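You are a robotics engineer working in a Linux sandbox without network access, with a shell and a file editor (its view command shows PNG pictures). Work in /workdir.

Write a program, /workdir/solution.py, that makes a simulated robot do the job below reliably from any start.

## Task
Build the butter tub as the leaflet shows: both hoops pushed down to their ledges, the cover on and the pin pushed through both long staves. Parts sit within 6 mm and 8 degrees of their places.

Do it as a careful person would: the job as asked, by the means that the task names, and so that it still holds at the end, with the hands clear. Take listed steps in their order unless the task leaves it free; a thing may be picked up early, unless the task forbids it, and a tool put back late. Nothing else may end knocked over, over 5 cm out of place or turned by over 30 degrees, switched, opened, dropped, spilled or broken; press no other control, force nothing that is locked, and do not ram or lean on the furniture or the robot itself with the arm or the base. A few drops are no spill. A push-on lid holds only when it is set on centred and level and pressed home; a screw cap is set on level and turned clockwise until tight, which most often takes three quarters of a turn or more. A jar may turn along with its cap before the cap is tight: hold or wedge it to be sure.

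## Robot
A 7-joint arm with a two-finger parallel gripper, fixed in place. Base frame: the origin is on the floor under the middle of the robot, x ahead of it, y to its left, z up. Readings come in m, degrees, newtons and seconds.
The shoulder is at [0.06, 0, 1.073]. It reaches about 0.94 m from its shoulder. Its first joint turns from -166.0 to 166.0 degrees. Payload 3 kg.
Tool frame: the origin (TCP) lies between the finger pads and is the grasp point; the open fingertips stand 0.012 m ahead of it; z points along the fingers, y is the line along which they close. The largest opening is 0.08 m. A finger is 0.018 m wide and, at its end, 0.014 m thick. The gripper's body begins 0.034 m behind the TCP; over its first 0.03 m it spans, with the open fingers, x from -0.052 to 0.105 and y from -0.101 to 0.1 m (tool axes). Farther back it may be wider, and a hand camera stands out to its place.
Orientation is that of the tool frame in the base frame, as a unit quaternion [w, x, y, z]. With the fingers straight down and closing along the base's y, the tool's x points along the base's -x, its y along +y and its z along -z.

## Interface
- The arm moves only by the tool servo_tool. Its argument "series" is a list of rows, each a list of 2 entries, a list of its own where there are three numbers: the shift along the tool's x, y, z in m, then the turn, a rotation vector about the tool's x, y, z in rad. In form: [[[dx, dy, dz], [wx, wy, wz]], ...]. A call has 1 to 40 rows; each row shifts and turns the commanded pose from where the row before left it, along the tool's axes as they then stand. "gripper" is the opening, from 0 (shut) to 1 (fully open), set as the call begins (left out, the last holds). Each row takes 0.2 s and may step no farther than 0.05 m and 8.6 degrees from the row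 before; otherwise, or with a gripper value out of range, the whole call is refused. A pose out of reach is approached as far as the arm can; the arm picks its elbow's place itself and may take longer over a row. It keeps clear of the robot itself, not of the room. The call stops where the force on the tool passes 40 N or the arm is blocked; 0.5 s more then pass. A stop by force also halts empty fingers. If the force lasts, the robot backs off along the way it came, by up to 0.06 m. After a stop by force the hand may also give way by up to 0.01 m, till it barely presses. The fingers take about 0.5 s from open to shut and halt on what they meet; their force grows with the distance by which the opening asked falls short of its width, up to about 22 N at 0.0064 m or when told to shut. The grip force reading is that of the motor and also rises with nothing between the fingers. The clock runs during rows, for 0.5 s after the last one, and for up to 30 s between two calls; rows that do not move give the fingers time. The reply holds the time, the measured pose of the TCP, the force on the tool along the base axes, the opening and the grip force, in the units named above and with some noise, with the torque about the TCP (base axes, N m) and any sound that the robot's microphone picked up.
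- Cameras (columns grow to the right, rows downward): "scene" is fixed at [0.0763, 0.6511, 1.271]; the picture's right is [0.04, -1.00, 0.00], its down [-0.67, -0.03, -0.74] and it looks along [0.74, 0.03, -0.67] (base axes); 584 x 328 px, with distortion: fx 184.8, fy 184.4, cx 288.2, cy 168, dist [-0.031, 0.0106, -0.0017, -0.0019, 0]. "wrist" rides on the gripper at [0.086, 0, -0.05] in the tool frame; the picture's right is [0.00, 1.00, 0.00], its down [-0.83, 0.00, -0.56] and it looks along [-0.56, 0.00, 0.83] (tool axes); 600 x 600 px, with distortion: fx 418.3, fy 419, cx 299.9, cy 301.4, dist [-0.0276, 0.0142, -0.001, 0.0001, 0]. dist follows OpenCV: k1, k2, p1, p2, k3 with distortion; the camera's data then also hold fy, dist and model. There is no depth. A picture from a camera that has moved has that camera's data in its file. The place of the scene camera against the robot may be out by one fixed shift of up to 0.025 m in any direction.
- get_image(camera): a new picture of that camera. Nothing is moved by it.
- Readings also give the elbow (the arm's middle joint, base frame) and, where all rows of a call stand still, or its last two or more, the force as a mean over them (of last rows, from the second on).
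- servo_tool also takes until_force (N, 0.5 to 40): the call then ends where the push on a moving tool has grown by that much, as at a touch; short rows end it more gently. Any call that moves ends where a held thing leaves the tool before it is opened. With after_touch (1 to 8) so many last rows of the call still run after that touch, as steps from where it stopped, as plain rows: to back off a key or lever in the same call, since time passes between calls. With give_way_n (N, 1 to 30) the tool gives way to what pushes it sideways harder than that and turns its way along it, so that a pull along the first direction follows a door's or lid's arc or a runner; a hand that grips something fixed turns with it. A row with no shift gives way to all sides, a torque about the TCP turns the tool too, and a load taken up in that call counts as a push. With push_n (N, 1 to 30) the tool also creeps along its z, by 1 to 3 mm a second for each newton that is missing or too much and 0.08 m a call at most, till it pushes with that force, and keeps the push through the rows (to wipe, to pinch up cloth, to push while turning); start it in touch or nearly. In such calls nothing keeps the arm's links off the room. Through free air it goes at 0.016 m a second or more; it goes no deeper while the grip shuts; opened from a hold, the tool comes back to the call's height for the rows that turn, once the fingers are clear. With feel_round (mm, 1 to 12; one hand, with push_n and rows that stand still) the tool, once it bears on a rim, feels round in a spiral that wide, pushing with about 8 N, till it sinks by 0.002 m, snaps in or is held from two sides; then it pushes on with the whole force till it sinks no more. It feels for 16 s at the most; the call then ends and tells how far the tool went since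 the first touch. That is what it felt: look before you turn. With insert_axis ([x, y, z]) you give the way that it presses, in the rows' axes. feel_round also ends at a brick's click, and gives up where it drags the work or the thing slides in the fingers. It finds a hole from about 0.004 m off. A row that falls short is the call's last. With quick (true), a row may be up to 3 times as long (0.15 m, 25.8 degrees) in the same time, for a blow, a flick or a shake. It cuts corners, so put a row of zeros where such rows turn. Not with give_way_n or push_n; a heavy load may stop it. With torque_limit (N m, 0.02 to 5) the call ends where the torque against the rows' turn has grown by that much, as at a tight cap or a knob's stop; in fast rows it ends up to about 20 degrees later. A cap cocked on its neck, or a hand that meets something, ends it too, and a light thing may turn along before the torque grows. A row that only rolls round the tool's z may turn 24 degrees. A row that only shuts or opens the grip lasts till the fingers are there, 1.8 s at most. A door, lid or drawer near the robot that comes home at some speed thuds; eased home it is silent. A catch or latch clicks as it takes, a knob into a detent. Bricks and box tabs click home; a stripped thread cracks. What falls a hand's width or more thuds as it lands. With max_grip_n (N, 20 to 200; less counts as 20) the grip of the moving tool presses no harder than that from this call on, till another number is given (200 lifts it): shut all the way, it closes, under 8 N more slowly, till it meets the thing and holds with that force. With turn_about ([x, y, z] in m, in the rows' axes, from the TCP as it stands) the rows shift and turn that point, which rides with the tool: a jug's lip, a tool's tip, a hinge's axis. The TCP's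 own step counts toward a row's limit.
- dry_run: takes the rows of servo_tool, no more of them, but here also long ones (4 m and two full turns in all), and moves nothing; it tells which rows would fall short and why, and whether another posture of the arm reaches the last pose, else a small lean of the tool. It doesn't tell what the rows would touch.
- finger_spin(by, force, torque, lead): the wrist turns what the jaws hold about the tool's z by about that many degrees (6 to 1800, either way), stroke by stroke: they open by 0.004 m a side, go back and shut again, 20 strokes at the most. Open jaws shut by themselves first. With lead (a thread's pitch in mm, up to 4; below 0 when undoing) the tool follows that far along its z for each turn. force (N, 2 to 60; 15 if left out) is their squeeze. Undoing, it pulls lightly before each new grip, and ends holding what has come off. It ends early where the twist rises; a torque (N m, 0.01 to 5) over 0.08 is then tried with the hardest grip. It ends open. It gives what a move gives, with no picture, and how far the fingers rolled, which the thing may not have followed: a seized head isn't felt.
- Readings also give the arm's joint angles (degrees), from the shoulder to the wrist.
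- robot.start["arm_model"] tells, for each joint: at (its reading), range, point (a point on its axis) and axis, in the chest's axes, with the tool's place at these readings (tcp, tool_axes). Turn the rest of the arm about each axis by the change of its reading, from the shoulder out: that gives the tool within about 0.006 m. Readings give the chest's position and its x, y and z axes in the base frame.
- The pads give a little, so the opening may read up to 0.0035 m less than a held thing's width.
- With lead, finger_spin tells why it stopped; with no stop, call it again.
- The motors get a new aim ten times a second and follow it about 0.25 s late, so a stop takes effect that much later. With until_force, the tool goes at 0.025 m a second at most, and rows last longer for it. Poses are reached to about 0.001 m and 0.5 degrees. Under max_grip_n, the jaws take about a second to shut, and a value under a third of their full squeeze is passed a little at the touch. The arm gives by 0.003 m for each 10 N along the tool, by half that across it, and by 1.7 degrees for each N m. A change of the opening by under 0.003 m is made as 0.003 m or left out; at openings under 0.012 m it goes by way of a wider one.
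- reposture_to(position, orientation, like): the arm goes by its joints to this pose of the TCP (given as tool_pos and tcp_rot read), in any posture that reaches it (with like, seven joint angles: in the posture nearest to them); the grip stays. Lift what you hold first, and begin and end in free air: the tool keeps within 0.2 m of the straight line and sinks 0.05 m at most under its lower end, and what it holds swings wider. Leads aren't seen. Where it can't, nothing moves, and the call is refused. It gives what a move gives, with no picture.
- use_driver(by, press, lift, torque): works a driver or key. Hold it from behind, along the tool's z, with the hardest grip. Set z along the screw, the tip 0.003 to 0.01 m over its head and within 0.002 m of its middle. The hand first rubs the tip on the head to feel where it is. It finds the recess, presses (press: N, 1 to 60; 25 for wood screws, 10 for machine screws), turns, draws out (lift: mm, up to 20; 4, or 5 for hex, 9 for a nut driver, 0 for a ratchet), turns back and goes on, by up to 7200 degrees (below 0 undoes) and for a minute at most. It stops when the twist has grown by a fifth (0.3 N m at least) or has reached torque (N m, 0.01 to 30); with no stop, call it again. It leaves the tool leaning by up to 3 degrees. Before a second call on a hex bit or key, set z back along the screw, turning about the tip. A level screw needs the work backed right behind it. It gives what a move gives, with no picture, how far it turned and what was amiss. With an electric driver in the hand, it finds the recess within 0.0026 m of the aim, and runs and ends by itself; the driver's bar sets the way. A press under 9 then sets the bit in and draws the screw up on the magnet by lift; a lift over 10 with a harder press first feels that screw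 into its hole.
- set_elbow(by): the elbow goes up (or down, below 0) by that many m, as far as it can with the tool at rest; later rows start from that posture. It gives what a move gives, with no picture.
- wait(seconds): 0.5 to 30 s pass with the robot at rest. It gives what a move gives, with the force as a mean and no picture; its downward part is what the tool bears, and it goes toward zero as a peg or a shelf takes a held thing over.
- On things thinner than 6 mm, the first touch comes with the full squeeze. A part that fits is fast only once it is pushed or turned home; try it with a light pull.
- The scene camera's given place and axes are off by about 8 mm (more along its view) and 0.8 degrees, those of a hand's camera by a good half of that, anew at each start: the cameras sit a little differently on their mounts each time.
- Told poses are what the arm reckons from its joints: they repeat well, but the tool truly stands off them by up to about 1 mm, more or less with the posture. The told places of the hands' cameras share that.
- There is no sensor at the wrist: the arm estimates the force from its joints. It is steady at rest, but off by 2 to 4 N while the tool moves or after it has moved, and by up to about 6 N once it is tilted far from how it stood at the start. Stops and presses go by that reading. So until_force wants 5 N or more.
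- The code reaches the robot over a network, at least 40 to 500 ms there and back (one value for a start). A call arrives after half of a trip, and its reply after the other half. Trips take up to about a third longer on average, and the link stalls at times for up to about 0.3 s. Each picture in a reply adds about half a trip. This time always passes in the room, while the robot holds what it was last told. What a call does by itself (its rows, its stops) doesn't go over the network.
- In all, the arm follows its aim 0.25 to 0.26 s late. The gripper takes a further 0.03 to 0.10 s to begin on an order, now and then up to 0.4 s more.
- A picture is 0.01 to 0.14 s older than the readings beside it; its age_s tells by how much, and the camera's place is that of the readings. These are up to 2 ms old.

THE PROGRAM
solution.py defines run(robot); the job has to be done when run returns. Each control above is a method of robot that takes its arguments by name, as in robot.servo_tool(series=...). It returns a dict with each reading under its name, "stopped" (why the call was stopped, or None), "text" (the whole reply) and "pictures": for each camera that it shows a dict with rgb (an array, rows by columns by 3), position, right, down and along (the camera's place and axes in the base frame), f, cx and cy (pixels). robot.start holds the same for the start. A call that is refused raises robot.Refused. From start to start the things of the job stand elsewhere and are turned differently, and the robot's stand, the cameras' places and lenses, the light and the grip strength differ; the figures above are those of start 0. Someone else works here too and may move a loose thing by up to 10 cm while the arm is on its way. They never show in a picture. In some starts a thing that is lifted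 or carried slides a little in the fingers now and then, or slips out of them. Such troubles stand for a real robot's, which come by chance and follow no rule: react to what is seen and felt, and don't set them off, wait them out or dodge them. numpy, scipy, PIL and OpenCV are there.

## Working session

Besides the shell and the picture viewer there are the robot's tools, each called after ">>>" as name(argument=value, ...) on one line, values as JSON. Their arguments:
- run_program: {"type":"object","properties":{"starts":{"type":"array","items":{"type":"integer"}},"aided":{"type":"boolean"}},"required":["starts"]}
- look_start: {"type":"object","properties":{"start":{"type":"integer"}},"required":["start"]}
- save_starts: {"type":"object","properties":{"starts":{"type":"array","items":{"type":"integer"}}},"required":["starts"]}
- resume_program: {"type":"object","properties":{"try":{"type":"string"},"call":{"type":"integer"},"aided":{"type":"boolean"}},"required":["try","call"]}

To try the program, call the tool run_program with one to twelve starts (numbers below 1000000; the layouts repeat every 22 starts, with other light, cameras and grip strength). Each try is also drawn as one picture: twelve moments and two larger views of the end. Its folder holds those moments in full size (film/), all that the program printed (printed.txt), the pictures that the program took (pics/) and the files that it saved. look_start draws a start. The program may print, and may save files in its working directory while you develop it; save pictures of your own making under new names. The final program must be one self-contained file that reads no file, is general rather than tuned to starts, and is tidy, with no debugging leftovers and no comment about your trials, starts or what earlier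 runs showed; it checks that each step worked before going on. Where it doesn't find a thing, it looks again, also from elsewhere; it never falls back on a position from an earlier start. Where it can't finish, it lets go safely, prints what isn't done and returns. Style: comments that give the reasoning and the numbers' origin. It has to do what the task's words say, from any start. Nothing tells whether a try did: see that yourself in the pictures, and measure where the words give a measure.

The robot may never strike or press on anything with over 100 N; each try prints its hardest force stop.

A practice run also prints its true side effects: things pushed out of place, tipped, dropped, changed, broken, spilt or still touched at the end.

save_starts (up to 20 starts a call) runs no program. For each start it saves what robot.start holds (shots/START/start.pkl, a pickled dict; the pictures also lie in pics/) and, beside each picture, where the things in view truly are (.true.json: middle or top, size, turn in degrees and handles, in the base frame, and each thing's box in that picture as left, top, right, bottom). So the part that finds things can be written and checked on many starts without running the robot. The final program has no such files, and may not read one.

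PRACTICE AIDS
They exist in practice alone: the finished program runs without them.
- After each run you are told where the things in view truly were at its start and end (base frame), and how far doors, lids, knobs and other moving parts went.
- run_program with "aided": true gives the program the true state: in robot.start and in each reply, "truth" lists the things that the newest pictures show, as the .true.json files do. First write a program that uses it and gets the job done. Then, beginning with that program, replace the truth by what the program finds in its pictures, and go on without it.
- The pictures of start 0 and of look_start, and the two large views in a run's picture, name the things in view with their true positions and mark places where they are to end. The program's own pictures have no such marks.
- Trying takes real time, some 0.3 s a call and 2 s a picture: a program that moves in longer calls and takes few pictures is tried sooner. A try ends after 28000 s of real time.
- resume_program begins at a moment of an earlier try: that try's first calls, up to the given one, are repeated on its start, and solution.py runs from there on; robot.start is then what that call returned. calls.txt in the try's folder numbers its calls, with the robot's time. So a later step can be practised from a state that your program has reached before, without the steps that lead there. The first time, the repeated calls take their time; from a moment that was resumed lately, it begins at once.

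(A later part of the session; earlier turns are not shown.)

```bash
cd /workdir/dev && cat src/10_geometry.py src/20_parts.py src/30_arm.py
```

```text
from contextlib import contextmanager
from dataclasses import dataclass
from functools import cached_property, lru_cache, partial
from itertools import product

import cv2
import numpy as np
from scipy.spatial.transform import Rotation

# ------------------------------------------------------------------ geometry
# Lengths are in m and angles in rad unless a name says otherwise. A pose is a
# 4 x 4 matrix. A box is a 5 x 3 array: its three axes, its middle, its half sizes.

MM = 0.001
DEG = np.pi / 180
UP = np.array([0.0, 0.0, 1.0])
norm = np.linalg.norm


def unit(v):
    v = np.asarray(v, float)
    return v / (norm(v, axis=-1, keepdims=True) + 1e-12)


def dot(a, b):
    return np.einsum("...i,...i->...", a, b)


def rot(axis, angle):
    """Rotation matrices about x, y or z (axis 0, 1, 2)."""
    angle = np.asarray(angle, float)
    i, j = (axis + 1) % 3, (axis + 2) % 3
    R = np.zeros(angle.shape + (3, 3))
    R[..., axis, axis] = 1
    R[..., i, i] = R[..., j, j] = np.cos(angle)
    R[..., j, i] = np.sin(angle)
    R[..., i, j] = -R[..., j, i]
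    return R


def from_rotvec(w):
    return Rotation.from_rotvec(w).as_matrix()


def to_rotvec(R):
    return Rotation.from_matrix(R).as_rotvec()


def axes(z, x):
    """The right-handed frame with this z, and its x as near to the given x as can be."""
    z = unit(z)
    y = unit(np.cross(z, x))
    return np.stack([np.cross(y, z), y, z + 0 * y], -1)


def pose(R=np.eye(3), p=(0, 0, 0)):
    R, p = np.asarray(R, float), np.asarray(p, float)
    T = np.zeros(np.broadcast_shapes(R.shape[:-2], p.shape[:-1]) + (4, 4))
    T[..., :3, :3], T[..., :3, 3], T[..., 3, 3] = R, p, 1
    return T


def inv(T):
    Rt = np.swapaxes(T[..., :3, :3], -1, -2)
    return pose(Rt, -(Rt @ T[..., :3, 3:])[..., 0])


def apply(T, points):
    return np.asarray(points, float) @ np.swapaxes(T[..., :3, :3], -1, -2) + (
        T[:3, 3] if T.ndim == 2 else T[..., None, :3, 3])


def shifted(T, by):
    return pose(T[..., :3, :3], T[..., :3, 3] + by)


def heading(v):
    return np.arctan2(v[..., 1], v[..., 0])


def level_dir(angle):
    return rot(2, angle)[..., 0]


def angle_between(a, b):
    return np.arccos(np.clip(dot(unit(a), unit(b)), -1, 1))


def apart(A, B):
    """Distance and angle between two poses."""
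    return norm(A[:3, 3] - B[:3, 3]), norm(to_rotvec(A[:3, :3].T @ B[:3, :3]))


def between(A, B, step, turn):
    """Poses on the straight way from A to B (A left out), at most step and turn apart."""
    w = to_rotvec(A[:3, :3].T @ B[:3, :3])
    way = B[:3, 3] - A[:3, 3]
    n = int(max(1, np.ceil(norm(way) / step), np.ceil(norm(w) / turn)))
    f = np.arange(1, n + 1)[:, None] / n
    return pose(A[:3, :3] @ from_rotvec(f * w), A[:3, 3] + f * way)


def box(x, y, z):
    """A box from its spans along x, y and z in mm."""
    lo, hi = np.sort(np.array([x, y, z], float).T, 0) * MM
    return np.vstack([np.eye(3), (lo + hi) / 2, (hi - lo) / 2])


def placed(T, boxes):
    """Boxes (n) carried by one pose or by many: the result is (..., n, 5, 3)."""
    out = boxes @ np.swapaxes(T[..., None, :3, :3], -1, -2)
    out[..., 3, :] += T[..., None, :3, 3]
    out[..., 4, :] = boxes[..., 4, :]
    return out


def grown(boxes, by):
    out = boxes.copy()
    out[..., 4, :] += by
    return out


SIGNS = np.array([[x, y, z] for x in (-1, 1) for y in (-1, 1) for z in (-1, 1)], float)
NO_BOXES = np.zeros((0, 5, 3))


def corners(boxes):
    return boxes[..., 3:4, :] + (SIGNS * boxes[..., 4:5, :]) @ boxes[..., :3, :]


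def point_gaps(points, boxes):
    """Distance of each point (n) from each box (m), 0 inside: (n, m)."""
    local = points @ boxes[:, :3].reshape(-1, 3).T - dot(boxes[:, :3], boxes[:, 3:4]).ravel()
    out = np.maximum(np.abs(local) - boxes[:, 4].ravel(), 0).reshape(len(points), len(boxes), 3)
    return np.sqrt(dot(out, out))


def pair_gaps(a, b):
    """Gap between boxes a[i] and b[i] by the 15 separating axes; below 0 where they overlap."""
    R = a[:, :3] @ np.swapaxes(b[:, :3], 1, 2)
    A = np.abs(R)
    t = dot(a[:, :3], (b[:, 3] - a[:, 3])[:, None])
    ha, hb = a[:, 4], b[:, 4]
    best = np.maximum((np.abs(t) - ha - dot(A, hb[:, None])).max(1),
                      (np.abs((t[:, None] @ R)[:, 0]) - hb - (ha[:, None] @ A)[:, 0]).max(1))
    i, j = [1, 2, 0], [2, 0, 1]
    reach = np.abs(t[:, j, None] * R[:, i] - t[:, i, None] * R[:, j])
    width = (ha[:, i, None] * A[:, j] + ha[:, j, None] * A[:, i]
             + hb[:, None, i] * A[:, :, j] + hb[:, None, j] * A[:, :, i])
    length = np.sqrt(np.maximum(1 - R * R, 0))
    crossed = np.where(length > 0.05, (reach - width) / np.maximum(length, 0.05), -np.inf)
    return np.maximum(best, crossed.max((1, 2)))


def gaps(moving, fixed, far=0.03):
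    """For each moving box, the gap to the nearest fixed box, cut off at far."""
    flat = moving.reshape(-1, 5, 3)
    out = np.full(len(flat), float(far))
    for s in range(0, len(flat), 4000):
        a = flat[s:s + 4000]
        reach = norm(a[:, 4], axis=1) + far
        lo, hi = (a[:, 3] - reach[:, None]).min(0), (a[:, 3] + reach[:, None]).max(0)
        span = (np.abs(fixed[:, :3]) * fixed[:, 4, :, None]).sum(1)
        b = fixed[((fixed[:, 3] + span > lo) & (fixed[:, 3] - span < hi)).all(1)]
        i, j = np.nonzero(point_gaps(a[:, 3], b) < reach[:, None])
        if len(i):
            np.minimum.at(out, s + i, pair_gaps(a[i], b[j]))
    return out.reshape(moving.shape[:-2])


def hidden(eye, points, boxes):
    """Which points have one of the boxes between them and the eye."""
    if not len(boxes) or not len(points):
        return np.zeros(len(points), bool)
    start = dot(boxes[:, :3], eye - boxes[:, 3:4])
    way = ((points - eye) @ boxes[:, :3].reshape(-1, 3).T).reshape(len(points), -1, 3)
    way = 1 / np.where(np.abs(way) < 1e-9, 1e-9, way)
    mid, half = -start * way, boxes[:, 4] * np.abs(way)
    enter, leave = (mid - half).max(2), (mid + half).min(2)
    return ((enter < leave) & (enter < 1) & (leave > 0)).any(1)


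# ------------------------------------------------------------------ the kit
# Sizes in mm, measured by fitting these same outlines to close pictures of the parts.


def loft(rings, caps=True):
    """Edges (start, end and both face normals) of a solid stacked from counter-clockwise rings along z."""
    S = np.asarray(rings, float) * MM
    nxt = np.roll(S, -1, 1)
    side = unit(np.cross(unit(nxt[1:] - S[:-1]), unit(S[1:] - nxt[:-1])))
    cap = np.tile(UP, (1, S.shape[1], 1))
    faces = np.concatenate([-cap if caps else side[:1], side, cap])
    groups = ((S, S[:-1]), (nxt, S[1:]), (faces[:-1], side), (faces[1:], np.roll(side, 1, 1)))
    return np.stack([np.concatenate([g.reshape(-1, 3) for g in group]) for group in groups], 1)


def outline(ring, z, inward=False):
    """The top edge of an upright wall; inward where the wall faces the ring's middle."""
    A = np.c_[ring, np.full(len(ring), z)] * MM
    B = np.roll(A, -1, 0)
    wall = np.cross(unit(B - A), UP)
    return np.stack([A, B, np.tile(UP, (len(A), 1)), -wall if inward else wall], 1)


def circle(radius, n=48, phase=0.0):
    return radius * level_dir(phase + np.arange(n) * 2 * np.pi / n)[:, :2]


def rectangle(x, y):
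    return np.array([(x[0], y[0]), (x[1], y[0]), (x[1], y[1]), (x[0], y[1])], float)


def at_height(ring, z):
    return np.c_[ring, np.full(len(ring), z)]


def carried(T, edges):
    return np.concatenate([apply(T, edges[:, :2]), edges[:, 2:] @ T[:3, :3].T], 1)


def ring_boxes(inner, outer, z, n=20):
    half = (inner + outer) / 2 * np.tan(np.pi / n)
    return placed(pose(rot(2, np.arange(n) * 2 * np.pi / n)),
                  np.array([box((inner, outer), (-half, half), z)]))[:, 0]


def disc_boxes(apothem, z, n=10):
    """A regular polygon as the union of the strips between its opposite sides."""
    half = apothem * np.tan(np.pi / n)
    return placed(pose(rot(2, np.arange(n // 2) * 2 * np.pi / n)),
                  np.array([box((-apothem, apothem), (-half, half), z)]))[:, 0]


class Shape:
    """A part's edges as sample points, the boxes round it, and boxes within it that hide its far edges."""

    def __init__(self, name, edges, boxes, core=NO_BOXES, step=0.006):
        self.name, self.boxes, self.core = name, np.array(boxes), np.array(core)
        self.edges = edges = np.concatenate(edges)
        length = norm(edges[:, 1] - edges[:, 0], axis=1)
        bend = angle_between(edges[:, 2], edges[:, 3])
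        keep = (length > 1.5 * MM) & (bend > 2 * DEG)
        edges, length, bend = edges[keep], length[keep], bend[keep]
        count = np.maximum(1, np.round(length / step)).astype(int)
        e = np.repeat(np.arange(len(edges)), count)
        f = np.concatenate([(np.arange(c) + 0.5) / c for c in count])[:, None]
        self.points = edges[e, 0] + f * (edges[e, 1] - edges[e, 0])
        self.along = unit(edges[e, 1] - edges[e, 0])
        self.normals = edges[e, 2:]
        self.length = (length / count)[e]
        # The facets of a round surface show only where they form its outline.
        self.crease = bend[e] > 32 * DEG
        tips = corners(self.boxes).reshape(-1, 3)
        self.middle = (tips.min(0) + tips.max(0)) / 2
        self.size = norm(tips - self.middle, axis=1).max()


def stave_shape(name, height):
    """Origin: foot of the flat inner face. x points out of the tub and z up the stave."""
    def section(z, thick, cut=0.0, inner=0.0):
        # The sides are bevelled by 18 degrees (ten staves); the outer face is an arc.
        corner = thick - 3.1 * (56 + thick) / 70
        half = [17.5 + 0.325 * x - cut for x in (inner, corner)]
        arc = [(thick - (thick - corner) * s * s, half[1] * s, z) for s in np.linspace(-1, 1, 5)]
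        return [(inner, half[0], z), (inner, -half[0], z)] + arc

    edges = [loft([section(0, 12.7, 2.7, 2.3), section(5.5, 14), section(52, 14), section(55, 11),
                   section(95, 11), section(98, 8), *[section(125, 8)] * (height > 125),
                   section(height - 5, 8), section(height, 6)])]
    if name == "long stave":
        for x, sign in ((0, -1), (8, 1)):
            rim = outline(circle(HOLE_RADIUS / MM, 12), 0, inward=True)
            edges.append(carried(pose(axes((sign, 0, 0), UP), (x * MM, 0, HOLE_HEIGHT)), rim))
    steps = ((14, 21, (0, 55)), (11, 20, (55, 98)), (8, 19.2, (98, height)))
    shape = Shape(name, edges, [box((0, t), (-w, w), z) for t, w, z in steps],
                  [box((0.4, t - 3.2), (-17.3, 17.3), (max(z[0] - 3, 5), z[1] - 3)) for t, _, z in steps])
    shape.height = height * MM
    # For rough searches: some points on the sharp edges, and the straight edges that a line
    # in space may be, each with the number of turns to try about it.
    lengthwise = np.flatnonzero(shape.crease & (np.abs(shape.along[:, 2]) > 0.95))
    crosswise = np.flatnonzero(shape.crease & (np.abs(shape.along[:, 1]) > 0.9)
                               & (np.abs(np.abs(shape.points[:, 1]) - 0.011) < 0.006))
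    crosswise = crosswise[np.abs(shape.points[crosswise, 2] - shape.middle[2]) > 0.058]
    shape.sparse = np.r_[lengthwise[::3], crosswise]
    y = shape.points[shape.sparse, 1]
    side = np.arange(len(y)) < len(lengthwise[::3])
    shape.regions = np.float32([side & (y > 0), side & (y < 0), ~side]).T
    runs = [((0, 17.5, 3), (0, 17.5, height)), ((10.9, 21, 5), (10.9, 21, 52)), ((8, 20.1, 55), (8, 20.1, 95)),
            ((11.5, 21.2, 5), (7.5, 20, 95)), ((11.5, 21.2, 5), (4, 19, height)), ((5.2, 19.2, 98), (5.2, 19.2, height))]
    shape.anchors = [(*(np.array(run) * (MM, side * MM, MM)), 48) for run in runs for side in (-1, 1)]
    shape.anchors += [(*(np.array([(x, -18, z), (x, 18, z)]) * MM), 120)
                      for x, z in ((2, 0), (11, 3), (11, 53), (8, 96), (2, height))]
    return shape


@lru_cache(maxsize=None)
def crown_shape(stave, free_sides):
    """Joints hardly show, so a stave in the tub is known by its top and by its free sides (1 toward y, -1 away)."""
    y, z = stave.edges[:, :2, 1], stave.edges[:, :2, 2]
    at_side = np.abs(y).min(1) > 0.017
    shows = np.where(at_side, np.isin(np.sign(y[:, 0]), free_sides) & (z.min(1) > 0.05) | (z.max(1) > 0.13), z.min(1) > 0.119)
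    return Shape(stave.name, [stave.edges[shows]], stave.boxes, stave.core, step=0.005)


def hoop_shape(name, inner):
    """Origin: middle of the lower rim. The wall is 4.5 mm thick and 17 mm high."""
    outer = inner + 4.5
    rims = np.concatenate([outline(circle(outer), 17), outline(circle(inner), 17, inward=True)])
    lower = carried(pose(rot(0, np.pi), (0, 0, 17 * MM)), rims)
    shape = Shape(name, [rims, lower], ring_boxes(inner, outer, (0, 17)),
                  ring_boxes(inner + 1, outer - 1.5, (1, 16)), step=0.009)
    shape.radius = (inner + outer) / 2 * MM
    return shape


def cover_shape():
    """Origin: middle of the plug's underside. x runs along the handle, from flat to flat."""
    first = np.arccos(53.5 / 63)
    angles = np.linspace(first, np.pi - first, 11)
    rim = 63 * level_dir(np.r_[angles, angles + np.pi])[:, :2]
    handle = rectangle((-39.9, 39.9), (-7.9, 7.9))
    edges = [loft([at_height(rim, 8.4), at_height(rim, 17)]),
             loft([at_height(handle, 17), at_height(handle, 31.6)], caps=False)]
    grip = box((-40, 40), (-8, 8), (17, 32))
    boxes = [grip, box((-53.5, 53.5), (-40, 40), (0, 17)), box((-42, 42), (-54, 54), (0, 17)),
             box((-25, 25), (-62, 62), (8, 17))]
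    core = [grown(grip, -MM), box((-52, 52), (-33, 33), (9, 16.5)), box((-33, 33), (-52, 52), (9, 16.5))]
    return Shape("cover", edges, boxes, core, step=0.008)


def pin_shape():
    """Origin: the tip. z runs to the head."""
    profile = ((3, 0), (5, 5), (5, 145), (9.9, 145.01), (9.9, 171.5))
    return Shape("pin", [loft([at_height(circle(r, 20), z) for r, z in profile])],
                 [box((-5, 5), (-5, 5), (0, 145)), box((-9.5, 9.5), (-9.5, 9.5), (145, 171.5))],
                 [box((-3.3, 3.3), (-3.3, 3.3), (1, 146)), box((-6.8, 6.8), (-6.8, 6.8), (145.5, 171))])


def bottom_shape(rim):
    """Origin: middle of the underside. x points at one of the ten flats of the floor."""
    floor = circle(53.1 / np.cos(np.pi / 10), 10, np.pi / 10)
    edges = [outline(floor, 26), outline(circle(74.5), 28), outline(circle(71.05), 28, inward=True)]
    return Shape("tub bottom", edges if rim else edges[:1],
                 np.concatenate([ring_boxes(71, 74.5, (0, 28)), disc_boxes(54.5, (0, 26))]),
                 np.concatenate([ring_boxes(71.3, 73.3, (0, 27)), disc_boxes(52.3, (0, 25))]), step=0.008)


def board_shape(rim):
    """Origin: on the board's face where the tub belongs. The two racks lie toward -x."""
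    edges = [outline(rectangle((-430, 430), (-215, 115)), -1.8)] * rim      # below its eased corner
    boxes = [box((-430, 430), (-215, 115), (-12, 0))]
    for y in RACK_ROWS:
        edges.append(outline(rectangle((-400, -130), (y - 31, y + 31)), RACK_HEIGHT))
        boxes.append(box((-400, -130), (y - 31, y + 31), (0, RACK_HEIGHT)))
        edges += [outline(rectangle((x - 8, x + 8), (y - 23.5, y + 23.5)), RACK_HEIGHT, inward=True)
                  for x in RACK_SLOTS]
    rests = [box((x - 6, x + 6), (-176, -146), (0, 23)) for x in (-47, 30)]     # for the pin
    # Between its slots a rack is solid.
    ends = np.r_[-400, np.add.outer(RACK_SLOTS, (-8, 8)).ravel(), -130].reshape(-1, 2)
    core = [box(x, (y - 31, y + 31), (0, RACK_HEIGHT)) for x in ends for y in RACK_ROWS]
    core += [box((-400, -130), (y + s * 23.5, y + s * 31), (0, RACK_HEIGHT)) for s in (-1, 1) for y in RACK_ROWS]
    # The rests are notched for the pin, so their middles do not count as solid.
    core += [box((x - 6, x + 6), y, (0, 23)) for x in (-47, 30) for y in ((-176, -168), (-154, -146))]
    return Shape("board", edges, boxes + rests, grown(np.array(boxes[:1] + core), -MM), step=0.012)


RACK_ROWS, RACK_SLOTS, RACK_HEIGHT = (5, -135), (-375, -320, -265, -210, -155), 21.5
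BOARD_THICKNESS = 0.010
HOLE_HEIGHT, HOLE_RADIUS = 0.158, 0.0062
SHORT, LONG = stave_shape("short stave", 125), stave_shape("long stave", 180)
LIGHT_HOOP, DARK_HOOP = hoop_shape("light hoop", 66.6), hoop_shape("dark hoop", 63.6)
BOTTOM, FLOOR = bottom_shape(rim=True), bottom_shape(rim=False)
BOARD, RACKS = board_shape(rim=True), board_shape(rim=False)
COVER, PIN = cover_shape(), pin_shape()


class Part:
    """A shape and the pose at which it was last seen."""

    def __init__(self, shape, T, score=0.0):
        self.shape, self.T, self.score = shape, T, score
        self.gain = self.lead = self.shown = 0.0
        self.failed = []        # grasps that did not hold, as tool poses in the part's frame
        self.slides = []        # the poses to which it was to be slid since it was last carried
        self.shoves = 0         # how often it was moved only to make room
        self.doubts = 0         # how many close looks running did not bear it out

    @property
    def boxes(self):
        return placed(self.T, self.shape.boxes)

    @property
    def middle(self):
        return apply(self.T, self.shape.middle)


def boxes_of(parts):
    return np.concatenate([NO_BOXES] + [part.boxes for part in parts])


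# ------------------------------------------------------------------ the arm's kinematics and bulk
# Link vectors with all joints at 0, as they follow from robot.start["arm_model"].

SHOULDER = np.array([0.06, 0.0, 1.073])
UPPER_ARM = np.array([0.0825, 0.0, 0.316])
FOREARM = np.array([-0.0825, 0.0, 0.384])
WRIST_TO_TCP = np.array([-0.088, 0.0, 0.207])
LIMITS = DEG * np.array([[-164, 164], [-99, 99], [-164, 164], [6, 174],
                         [-164, 164], [-33, 179], [-209, 119]], float)
FULL_OPENING = 0.08

# The hand in the tool frame. The outer spans are the data sheet's; the steps
# between them were measured in pictures of the hand.
HAND = np.array([
    box((-21, 21), (-101, 101), (-64, -34)),     # body, near the fingers
    box((-26, 26), (-104, 102), (-104, -64)),    # body, behind
    box((-32, 32), (-70, 70), (-104, -76)),      # body, round the flange
    box((-52, -20), (-23, 23), (-95, -46)),      # box on its back
    box((72, 106), (-17, 17), (-85, -44)),       # camera
    box((30, 80), (-8, 8), (-108, -66)),         # camera's stalk
    box((-45, 45), (-102, 45), (-158, -100)),    # flange with its grip
])
WRIST_BULK = np.array([box((-132, 48), (-56, 56), (-82, 51))])
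FOREARM_BULK = np.array([box((-56, 56), (-60, 130), (-260, 53))])
# The robot's own column, and the pole on the back left corner of its stand, in the base frame.
ROBOT_BULK = np.array([box((-160, 160), (-150, 150), (600, 1200)), box((-200, -145), (142, 198), (700, 1800))])
# The wrist camera in the tool frame: its right, down and along axes and its place.
CAMERA = pose(axes((-0.56, 0, 0.83), (0, 1, 0)), (0.086, 0, -0.05))


def fingers(opening):
    """Each finger as three boxes: it is 14 mm thick at its end and 27 mm at its root."""
    y = opening / 2 / MM
    return np.array([box((-w, w), (s * y, s * (y + thick)), z) for s in (-1, 1)
                     for w, thick, z in ((9, 14, (0, 12)), (9.5, 18, (-12, 0)), (11, 27, (-34, -12)))])


def hand_boxes(opening):
    return np.concatenate([fingers(opening), HAND])


def chain(q):
    """The frames after each joint, and the places of elbow, wrist and TCP."""
    frames = [rot(2, q[..., 0])]
    for joint, axis in enumerate((1, 2, 1, 2, 1, 2), 1):
        frames.append(frames[-1] @ rot(axis, q[..., joint]))
    elbow = SHOULDER + frames[2] @ UPPER_ARM
    wrist = elbow + frames[3] @ FOREARM
    return frames, elbow, wrist, wrist + frames[5] @ WRIST_TO_TCP


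def tool_pose(q):
    frames, _, _, tcp = chain(q)
    return pose(frames[6], tcp)


def joint_axes(q):
    """The direction of each joint's axis, and a point on it."""
    frames, elbow, wrist, tcp = chain(q)
    return np.array([F[:, 2 - k % 2] for k, F in enumerate(frames)]), np.array([SHOULDER] * 3 + [elbow, wrist, wrist, tcp])


def clears_pole(q):
    """The arm itself keeps the middle of its elbow 0.15 m from the pole's axis."""
    return norm((chain(q)[1] - ROBOT_BULK[1, 3])[..., :2], axis=-1) > 0.158


def link_boxes(q):
    frames, _, wrist, _ = chain(q)
    return np.concatenate([placed(pose(frames[5], wrist), WRIST_BULK),
                           placed(pose(frames[4], wrist), FOREARM_BULK)], -3)


def joint_room(q):
    return np.minimum(q - LIMITS[:, 0], LIMITS[:, 1] - q)


def posture_cost(q):
    """Low for an upright elbow, far from the joints' stops and from full stretch (joint 4 at 27 degrees)."""
    return (0.5 * q[..., 2] ** 2 + 0.1 * q[..., 4] ** 2
            + 15 * (np.maximum(0, 0.35 - joint_room(q)) ** 2).sum(-1)
            + 8 * np.maximum(0, 55 * DEG - q[..., 3]) ** 2)


def postures(T, steps=110):
    """All postures that reach a pose, best first. For a given joint 7 the rest has a closed form."""
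    q7 = np.linspace(*LIMITS[6], steps)
    R6 = T[:3, :3] @ rot(2, -q7)
    to_wrist = T[:3, 3] - R6 @ WRIST_TO_TCP - SHOULDER
    a, b = norm(UPPER_ARM), norm(FOREARM)
    straight = np.arctan2(UPPER_ARM[0], UPPER_ARM[2]) - np.arctan2(FOREARM[0], FOREARM[2])
    with np.errstate(invalid="ignore"):
        q4 = straight + np.arccos((dot(to_wrist, to_wrist) - a * a - b * b) / (2 * a * b))
        in4 = rot(1, -q4) @ UPPER_ARM + FOREARM
        in6 = (to_wrist[:, None] @ R6)[:, 0]
        q5 = np.arcsin(-in6[:, 1] / in4[:, 0])
    k = np.tile(np.flatnonzero(np.isfinite(q5)), 2)
    q5 = q5[k]
    q5[len(k) // 2:] = -q5[len(k) // 2:] % (2 * np.pi) - np.pi
    q6 = np.arctan2(in4[k, 0] * np.cos(q5), in4[k, 2]) - np.arctan2(in6[k, 0], in6[k, 2])
    q6 = (q6 + np.pi / 2) % (2 * np.pi) - np.pi / 2
    R3 = R6[k] @ rot(1, -q6) @ rot(2, -q5) @ rot(1, -q4[k])
    q = np.concatenate([np.stack([
        np.arctan2(s * R3[:, 1, 2], s * R3[:, 0, 2]), s * np.arccos(np.clip(R3[:, 2, 2], -1, 1)),
        np.arctan2(s * R3[:, 2, 1], -s * R3[:, 2, 0]), q4[k], q5, q6, q7[k]], -1) for s in (1, -1)])
    q = q[(joint_room(q).min(1) > 6 * DEG) & (q[:, 3] > 36 * DEG) & (np.abs(q[:, 2]) < 75 * DEG)]
    q = q[clears_pole(q)]
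    return q[np.argsort(posture_cost(q))]


def follow(q, poses):
    """The postures along close-set poses by least joint motion, as the servo goes; None if it cannot."""
    out = []
    for T in poses:
        before = q
        for _ in range(10):
            frames, _, _, tcp = chain(q)
            E = T[:3, :3] @ frames[6].T
            error = np.r_[T[:3, 3] - tcp, (E - E.T)[[2, 0, 1], [1, 2, 0]] / 2]
            if norm(error) < 0.002:
                break
            spin, pivots = joint_axes(q)
            J = np.hstack([np.cross(spin, tcp - pivots), spin]).T
            free = J.T * np.clip(joint_room(q) / (14 * DEG), 0, 1)[:, None] ** 4       # a joint near its stop does less
            q = q + free @ np.linalg.solve(J @ free + 2e-5 * np.eye(6), error)
        else:
            return None
        if joint_room(q).min() < 2 * DEG or q[3] < 32 * DEG or np.abs(q - before).max() > 25 * DEG:
            return None
        out.append(q)
    return np.array(out) if clears_pole(np.array(out)).all() else None
```

```bash
cd /workdir/dev && cat src/40_vision.py
```

```text
# ------------------------------------------------------------------ pictures, and fitting outlines to them


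class Calibration:
    """How far the hand camera truly sits from its told place, in its own axes, and the joints from their readings."""

    def __init__(self):
        self.mount, self.joints = np.eye(4), np.zeros(7)

    def arm_error(self, q):
        """The motion from the tool's told pose to its true one."""
        return tool_pose(q + self.joints) @ inv(tool_pose(q))


class View:
    """A picture with its lens distortion taken out, and the camera's pose."""

    def __init__(self, picture, calibration, q, opening=None):
        rgb = np.asarray(picture["rgb"])
        self.size = np.array(rgb.shape[1::-1])
        self.f = np.array([picture["f"], picture.get("fy", picture["f"])])
        self.centre = np.array([picture["cx"], picture["cy"]])
        K = np.array([[self.f[0], 0, self.centre[0]], [0, self.f[1], self.centre[1]], [0, 0, 1]])
        self.rgb = cv2.undistort(rgb, K, np.array(picture.get("dist", np.zeros(5)), float))
        frame = np.column_stack([picture[k] for k in ("right", "down", "along")])
        self.told = pose(Rotation.from_matrix(frame).as_matrix(), picture["position"])
        self.calibration, self.q = calibration, q
        self.mount = self.true = None
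        self.free = np.zeros(rgb.shape[:2], np.uint8)
        self.free[5:-5, 5:-5] = 1
        if opening is not None:
            self.uncovered(self.free, placed(self.T @ inv(CAMERA @ calibration.mount), grown(fingers(opening), 3 * MM)))
        # Brightness and two colour differences: wood on wood may differ in colour alone.
        mix = np.float32([[0.3, 0.55, 0.15], [1, -1, 0], [0, -1, 1]])
        self.colour = cv2.transform(cv2.GaussianBlur(self.rgb.astype(np.float32), (0, 0), 0.7), mix)

    @cached_property
    def gradient(self):
        """The colour gradient's size, and its direction as the cosine and sine of the doubled angle."""
        gx, gy = (cv2.Sobel(self.colour, -1, dx, 1 - dx, scale=1 / 8) for dx in (1, 0))
        xx, yy, xy = (cv2.GaussianBlur(dot(a, b), (0, 0), 0.6) for a, b in ((gx, gx), (gy, gy), (gx, gy)))
        size = np.hypot(xx - yy, 2 * xy) + 1e-6
        return np.sqrt(size), (xx - yy) / size, 2 * xy / size

    @cached_property
    def grain(self):
        """The gradient that noise and wood grain give; most of a picture has no edge."""
        return float(np.median(self.gradient[0][::5, ::5])) + 0.15

    @cached_property
    def edges(self):
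        """Thinned edges, smeared by a pixel, with their doubled angles: clutter sums to 0 along an outline."""
        size, c, s = self.gradient
        across = np.dstack([np.sqrt(np.abs(1 + c) / 2), np.copysign(np.sqrt(np.abs(1 - c) / 2), s)])
        grid = np.dstack(np.meshgrid(*(np.arange(n, dtype=np.float32) for n in self.size)))
        ridge = (size >= self.sample(grid + across, size)) & (size > self.sample(grid - across, size))
        strength = ridge * np.clip(size / self.grain / 2.5 - 0.5, 0, 1) * self.free
        return np.dstack([cv2.GaussianBlur(np.dstack([strength * c, strength * s]), (0, 0), 1.1) * 2.5, self.free])

    @cached_property
    def dullness(self):
        """High where the picture is dark and grey. A shadow darkens the wood but leaves its hue."""
        red, _, blue = cv2.split(np.log(cv2.GaussianBlur(self.rgb.astype(np.float32), (0, 0), 1) + 4))
        return blue - 2 * red

    def broad_edges(self, without=NO_BOXES):
        """The edges smeared more widely, for rough poses, less those that the given boxes cover."""
        free = self.uncovered(self.free.copy(), without)
        return np.dstack([cv2.GaussianBlur(self.edges[..., :2] * free[..., None], (0, 0), 1.6) * 1.55, free])

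    @cached_property
    def segments(self):
        """The straight edges of 14 pixels or more, as pairs of pixels."""
        grey = np.clip(self.colour[..., 0] * 1.6 / self.grain, 0, None)
        grey = np.where(grey < 170, grey, 170 + 85 * np.tanh((grey - 170) / 120)).astype(np.uint8)
        found = cv2.createLineSegmentDetector(cv2.LSD_REFINE_STD, 1.0).detect(grey)[0]
        ends = np.zeros((0, 2, 2)) if found is None else found.reshape(-1, 2, 2).astype(float)
        return ends[(norm(ends[:, 1] - ends[:, 0], axis=1) > 14) & (self.lookup(self.free, ends.mean(1)) > 0)]

    def evidence(self, points, along, field=None):
        """About 1 where the picture has an edge through the point in that direction, and whether it shows it."""
        lens = np.array([[self.f[0], 0, self.centre[0]], [0, self.f[1], self.centre[1]], [0, 0, 1]])
        M = (lens @ self.T[:3, :3].T).astype(np.float32)
        size = points.shape[:-1]
        x, y, w = M @ points.reshape(-1, 3).T.astype(np.float32, copy=False) - np.float32(M @ self.eye)[:, None]
        dx, dy, dw = M @ np.broadcast_to(along, points.shape).reshape(-1, 3).T.astype(np.float32, copy=False)
        w = 1 / np.maximum(w, 1e-3)
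        x, y = x * w, y * w
        dx, dy = dx - x * dw, dy - y * dw
        cell = (np.clip(y + 0.5, 0, self.size[1] - 1.0, dtype=np.float32).astype(np.int32) * int(self.size[0])
                + np.clip(x + 0.5, 0, self.size[0] - 1.0, dtype=np.float32).astype(np.int32))
        c, s, free = (self.edges if field is None else field).reshape(-1, 3).take(cell, 0).T
        xx, yy = dx * dx, dy * dy
        return ((c * (yy - xx) - 2 * s * dx * dy) / (xx + yy + 1e-6)).reshape(size), free.reshape(size)

    @property
    def T(self):
        """The camera's true pose; it is reckoned anew after each calibration."""
        if self.mount is not self.calibration.mount:
            self.mount = self.calibration.mount
            self.true = self.calibration.arm_error(self.q) @ self.told @ self.mount
        return self.true

    @property
    def eye(self):
        return self.T[:3, 3]

    def uncovered(self, mask, boxes):
        """Clear in the mask what these boxes cover."""
        for tips in corners(boxes):
            if self.local(tips)[:, 2].min() > 0.005:
                cv2.fillConvexPoly(mask, cv2.convexHull(self.pixels(tips).astype(np.int32)), 0)
        return mask

    def local(self, points):
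        T = self.T
        return (points - T[:3, 3]) @ T[:3, :3]

    def pixels(self, points):
        X = self.local(points)
        return X[..., :2] / np.maximum(X[..., 2:], 1e-3) * self.f + self.centre

    def rays(self, pixels):
        flat = (pixels - self.centre) / self.f
        return np.concatenate([flat, np.ones_like(flat[..., :1])], -1) @ self.T[:3, :3].T

    def lookup(self, image, pixels):
        """The image's values at the nearest pixels; beyond the picture, those at its border."""
        u = np.clip(pixels + 0.5, 0, self.size - 1).astype(int)
        return image[u[..., 1], u[..., 0]]

    def shows(self, points):
        return self.lookup(self.free, self.pixels(points)) > 0

    def sample(self, pixels, image=None):
        """Interpolated values on a grid of pixels (rows, columns, 2)."""
        return cv2.remap(self.colour if image is None else image, pixels.astype(np.float32), None,
                         cv2.INTER_LINEAR, borderMode=cv2.BORDER_REPLICATE)


def seen(part, view, cover=NO_BOXES):
    """The indices of the part's edge points that the view should show."""
    shape, eye = part.shape, apply(inv(part.T), view.eye)
    facing = dot(shape.normals, (eye - shape.points)[:, None]) > 0
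    i = np.flatnonzero((facing[:, 0] != facing[:, 1]) | (facing[:, 0] & shape.crease))
    i = i[view.shows(apply(part.T, shape.points[i]))]
    i = i[~hidden(eye, shape.points[i], shape.core)]
    return i[~hidden(view.eye, apply(part.T, shape.points[i]), cover)]


def search(view, points, along, reach):
    """Look across each edge point for an edge within reach pixels.

    Gives the normal, how far along it the edge lies, how clear it is (0 to 1) and the pixels per m of edge.
    """
    u = view.pixels(points)
    t = (view.pixels(points + 0.1 * MM * along) - u) / (0.1 * MM)
    scale = norm(t, axis=1) + 1e-9
    t = t / scale[:, None]
    n = t[:, ::-1] * [-1, 1]
    s = np.arange(-reach - 1, reach + 1.01, 0.5)
    line = (u[:, None] + s[:, None] * n[:, None]).astype(np.float32)
    profile = sum(view.sample(line + np.float32(k * t[:, None])) for k in (-2, 0, 2))
    step = profile[:, 2:] - profile[:, :-2]
    step = np.sqrt(dot(step, step)) / (3 * view.grain)
    s, middle = s[2:-2], step[:, 1:-1]
    merit = ((middle > step[:, 2:]) & (middle >= step[:, :-2])) * np.log1p(middle ** 2 / 4) * np.exp(-1.4 * (s / reach) ** 2)
    rows, k = np.arange(len(u)), merit.argmax(1)
    before, peak, after = (step[rows, k + d] for d in range(3))
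    offset = s[k] + 0.25 * (before - after) / np.minimum(before - 2 * peak + after, -1e-6)
    clear = np.clip(peak / 2.5 - 0.5, 0, 1) * (merit[rows, k] > 0)
    return n, np.where(clear > 0, offset, 0), clear, scale


def pull(view, points, n):
    """How many pixels each point's image moves along n for each m that the point moves, in the base frame."""
    X = view.local(points)
    g = n * view.f / X[:, 2:]
    return np.c_[g, -dot(g, X[:, :2]) / X[:, 2]] @ view.T[:3, :3].T


def nudged(T, about, step):
    """A pose shifted by step[:3] and turned by step[3:] about a point."""
    R = from_rotvec(step[3:])
    return pose(R, about - R @ about + step[:3]) @ T


def robust_step(J, offset, weight, stiffness, spread):
    """Least squares for J step = offset, in which edges that miss by more than spread pixels count less."""
    step, H = np.zeros(J.shape[1]), np.diag(stiffness)
    for widen in (2, 1.4, 1, 1):
        w = weight / (1 + ((J @ step - offset) / (widen * spread)) ** 2) ** 2
        H = (J.T * w) @ J + np.diag(stiffness)
        step = np.linalg.solve(H, (J.T * w) @ offset)
    return step, H


# Weak springs that keep a fit from drifting where the pictures say nothing: 1 pixel for 2 mm or 2 degrees.
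LOOSE = 1 / np.array([2 * MM] * 3 + [2 * DEG] * 3) ** 2
LEVEL = LOOSE * [1, 1, 1, 1e8, 1e8, 1]
STANDING = LOOSE * [1, 1, 1e8, 1, 1, 1]
SLIDING = LOOSE * [1, 1, 1e8, 1e8, 1e8, 1]


def matches(part, view, cover, reach):
    i = seen(part, view, cover)
    if not len(i):
        return None
    points = apply(part.T, part.shape.points[i])
    n, offset, clear, scale = search(view, points, part.shape.along[i] @ part.T[:3, :3].T, reach)
    return i, points, n, offset, clear, scale * part.shape.length[i]


def near_boxes(part, views, boxes):
    """Those of the boxes that could stand between the part and one of the views."""
    if not len(boxes):
        return boxes
    way = np.concatenate([np.linspace(part.middle, view.eye, 8) for view in views])
    return boxes[point_gaps(way, boxes).min(0) < part.shape.size + 0.03]


def fit(part, views, cover=NO_BOXES, reaches=(5, 3, 2, 2), stiffness=LOOSE):
    """Move the part till its edges lie on those of the pictures."""
    for reach in reaches:
        rows, middle = [], part.middle
        for view in views:
            found = matches(part, view, cover, reach)
            if found:
                _, points, n, offset, clear, pixels = found
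                g = pull(view, points, n)
                rows.append(np.c_[g, np.cross(points - middle, g), offset, clear * np.minimum(pixels / 6, 1.5)])
        if rows:
            rows = np.concatenate(rows)
            step, _ = robust_step(rows[:, :6], rows[:, 6], rows[:, 7], stiffness, max(0.7, reach / 3))
            part.T = nudged(part.T, middle, step)
    return part


def pin_scores(poses, views, cover):
    """How much duller than its surroundings the pin would be at these poses, from 0 to 1.

    Both sides of the shaft, both sides of the head and the ends are scored apart, so that no mere line passes.
    """
    heights = np.r_[np.linspace(14, 136, 8), 150, 158, 166]
    radii = np.where(heights < 145, 5, 9.9)
    # Pairs of points within and without the outline, as height and distance from the axis.
    pairs = np.array([[(z, side * (r - 2.2)), (z, side * (r + 3.5))] for side in (-1, 1) for z, r in zip(heights, radii)]
                     + [[(4, 0), (-5, 0)], [(168, 0), (179, 0)], [(149, 8), (138, 9.5)], [(149, -8), (138, -9.5)]]) * MM
    regions = np.repeat(np.eye(5), (8, 3, 8, 3, 4), 0)
    along = poses[:, None, None, :3, 2]
    spine = poses[:, None, None, :3, 3] + pairs[..., :1] * along
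    found = total = 0
    for view in views:
        points = spine + pairs[..., 1:] * unit(np.cross(along, view.eye - spine))
        tones = view.sample(view.pixels(points).reshape(len(poses), -1, 2), view.dullness)
        shown = view.shows(points).all(2) & ~hidden(view.eye, points[:, :, 0].reshape(-1, 3), cover).reshape(len(poses), -1)
        found, total = found + np.tanh((tones[:, ::2] - tones[:, 1::2]) / 0.5) * shown, total + shown + 0.1
    shares = found @ regions / (total @ regions)
    return 0.5 * shares.mean(1) + 0.5 * shares.min(1)


def rate(part, views, cover=NO_BOXES):
    """Set the part's score, the share of its visible edges that the pictures bear out, and its gain.

    Shown is the length of those edges. The gain is the length of edge found less half the length missed, in pixels. It serves to
    compare rival poses, so edges that run together in a picture count once.
    """
    found = total = 0.0
    for view in views:
        match = matches(part, view, cover, 2)
        if match:
            _, points, n, offset, clear, pixels = match
            u = view.pixels(points).astype(np.float32)
            n, half = n.astype(np.float32), pixels.astype(np.float32) / 2
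            t = n[:, ::-1] * np.float32([-1, 1])
            across, along = (np.abs(d @ u.T - dot(d, u)[:, None]) for d in (n, t))
            overlap = np.clip(half + half[:, None] - along, 0, 2 * np.minimum(half, half[:, None]))
            crowd = (overlap * np.clip(2 - across / 1.2, 0, 1) * (np.abs(n @ n.T) > 0.9)).sum(1)
            weight = pixels * pixels / np.maximum(crowd, 1e-6)
            found += (weight * clear * np.exp(-0.5 * (offset / 0.6) ** 2)).sum()
            total += weight.sum()
    if part.shape is PIN:       # its own shadow may blur its edges, so its tone counts too
        found = max(found, 0.6 * (found + total * pin_scores(part.T[None], views, cover)[0]))
    part.score, part.gain, part.shown = found / (total + 30), found - 0.5 * (total - found), total
    return part


def calibrate(calibration, parts, sightings):
    """Fit the errors of the camera's mount and of the joints along with the poses of level parts seen from many sides.

    A sighting is the part's index, a view, and the part as fitted to that view alone.
    """
    marks = []
    for k, view, own in sightings:
        found = matches(own, view, NO_BOXES, 2)
        if found:
            i, points, n, offset, clear, _ = found
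            marks.append((k, view, i, n, dot(view.pixels(points), n) + offset, clear))
    # The mount is off by about 4 mm and 0.5 degrees, a joint by 0.1: that weighs as a quarter pixel at a dozen points.
    scale = 0.25 / np.repeat([4 * MM, 0.5 * DEG, 0.1 * DEG], (3, 3, 7))
    stiffness = np.r_[np.tile(LEVEL, len(parts)), LOOSE, np.full(7, LOOSE[-1])] / 100
    for spread in (20, 5, 1.5, 0.7):
        errors = np.r_[calibration.mount[:3, 3], to_rotvec(calibration.mount[:3, :3]), calibration.joints]
        rows = [np.c_[np.zeros((13, 6 * len(parts))), np.diag(scale), -scale * errors, np.full(13, 12)]]
        for k, view, i, n, mark, clear in marks:
            points = apply(parts[k].T, parts[k].shape.points[i])
            g = pull(view, points, n)
            own, (spin, pivots) = g @ view.T[:3, :3], joint_axes(view.q)
            by_parts = np.zeros((len(g), 6 * len(parts)))
            by_parts[:, 6 * k:6 * k + 6] = np.c_[g, np.cross(points - parts[k].middle, g)]
            by_arm = -np.c_[own, np.cross(view.local(points), own), dot(np.cross(spin, points[:, None] - pivots), g[:, None])]
            rows.append(np.c_[by_parts, by_arm, mark - dot(view.pixels(points), n), clear])
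        rows = np.concatenate(rows)
        step, _ = robust_step(rows[:, :-2], rows[:, -2], rows[:, -1], stiffness, spread)
        for k, part in enumerate(parts):
            part.T = nudged(part.T, part.middle, step[6 * k:6 * k + 6])
        calibration.mount = calibration.mount @ pose(from_rotvec(step[-10:-7]), step[-13:-10])
        calibration.joints = calibration.joints + step[-7:]
```

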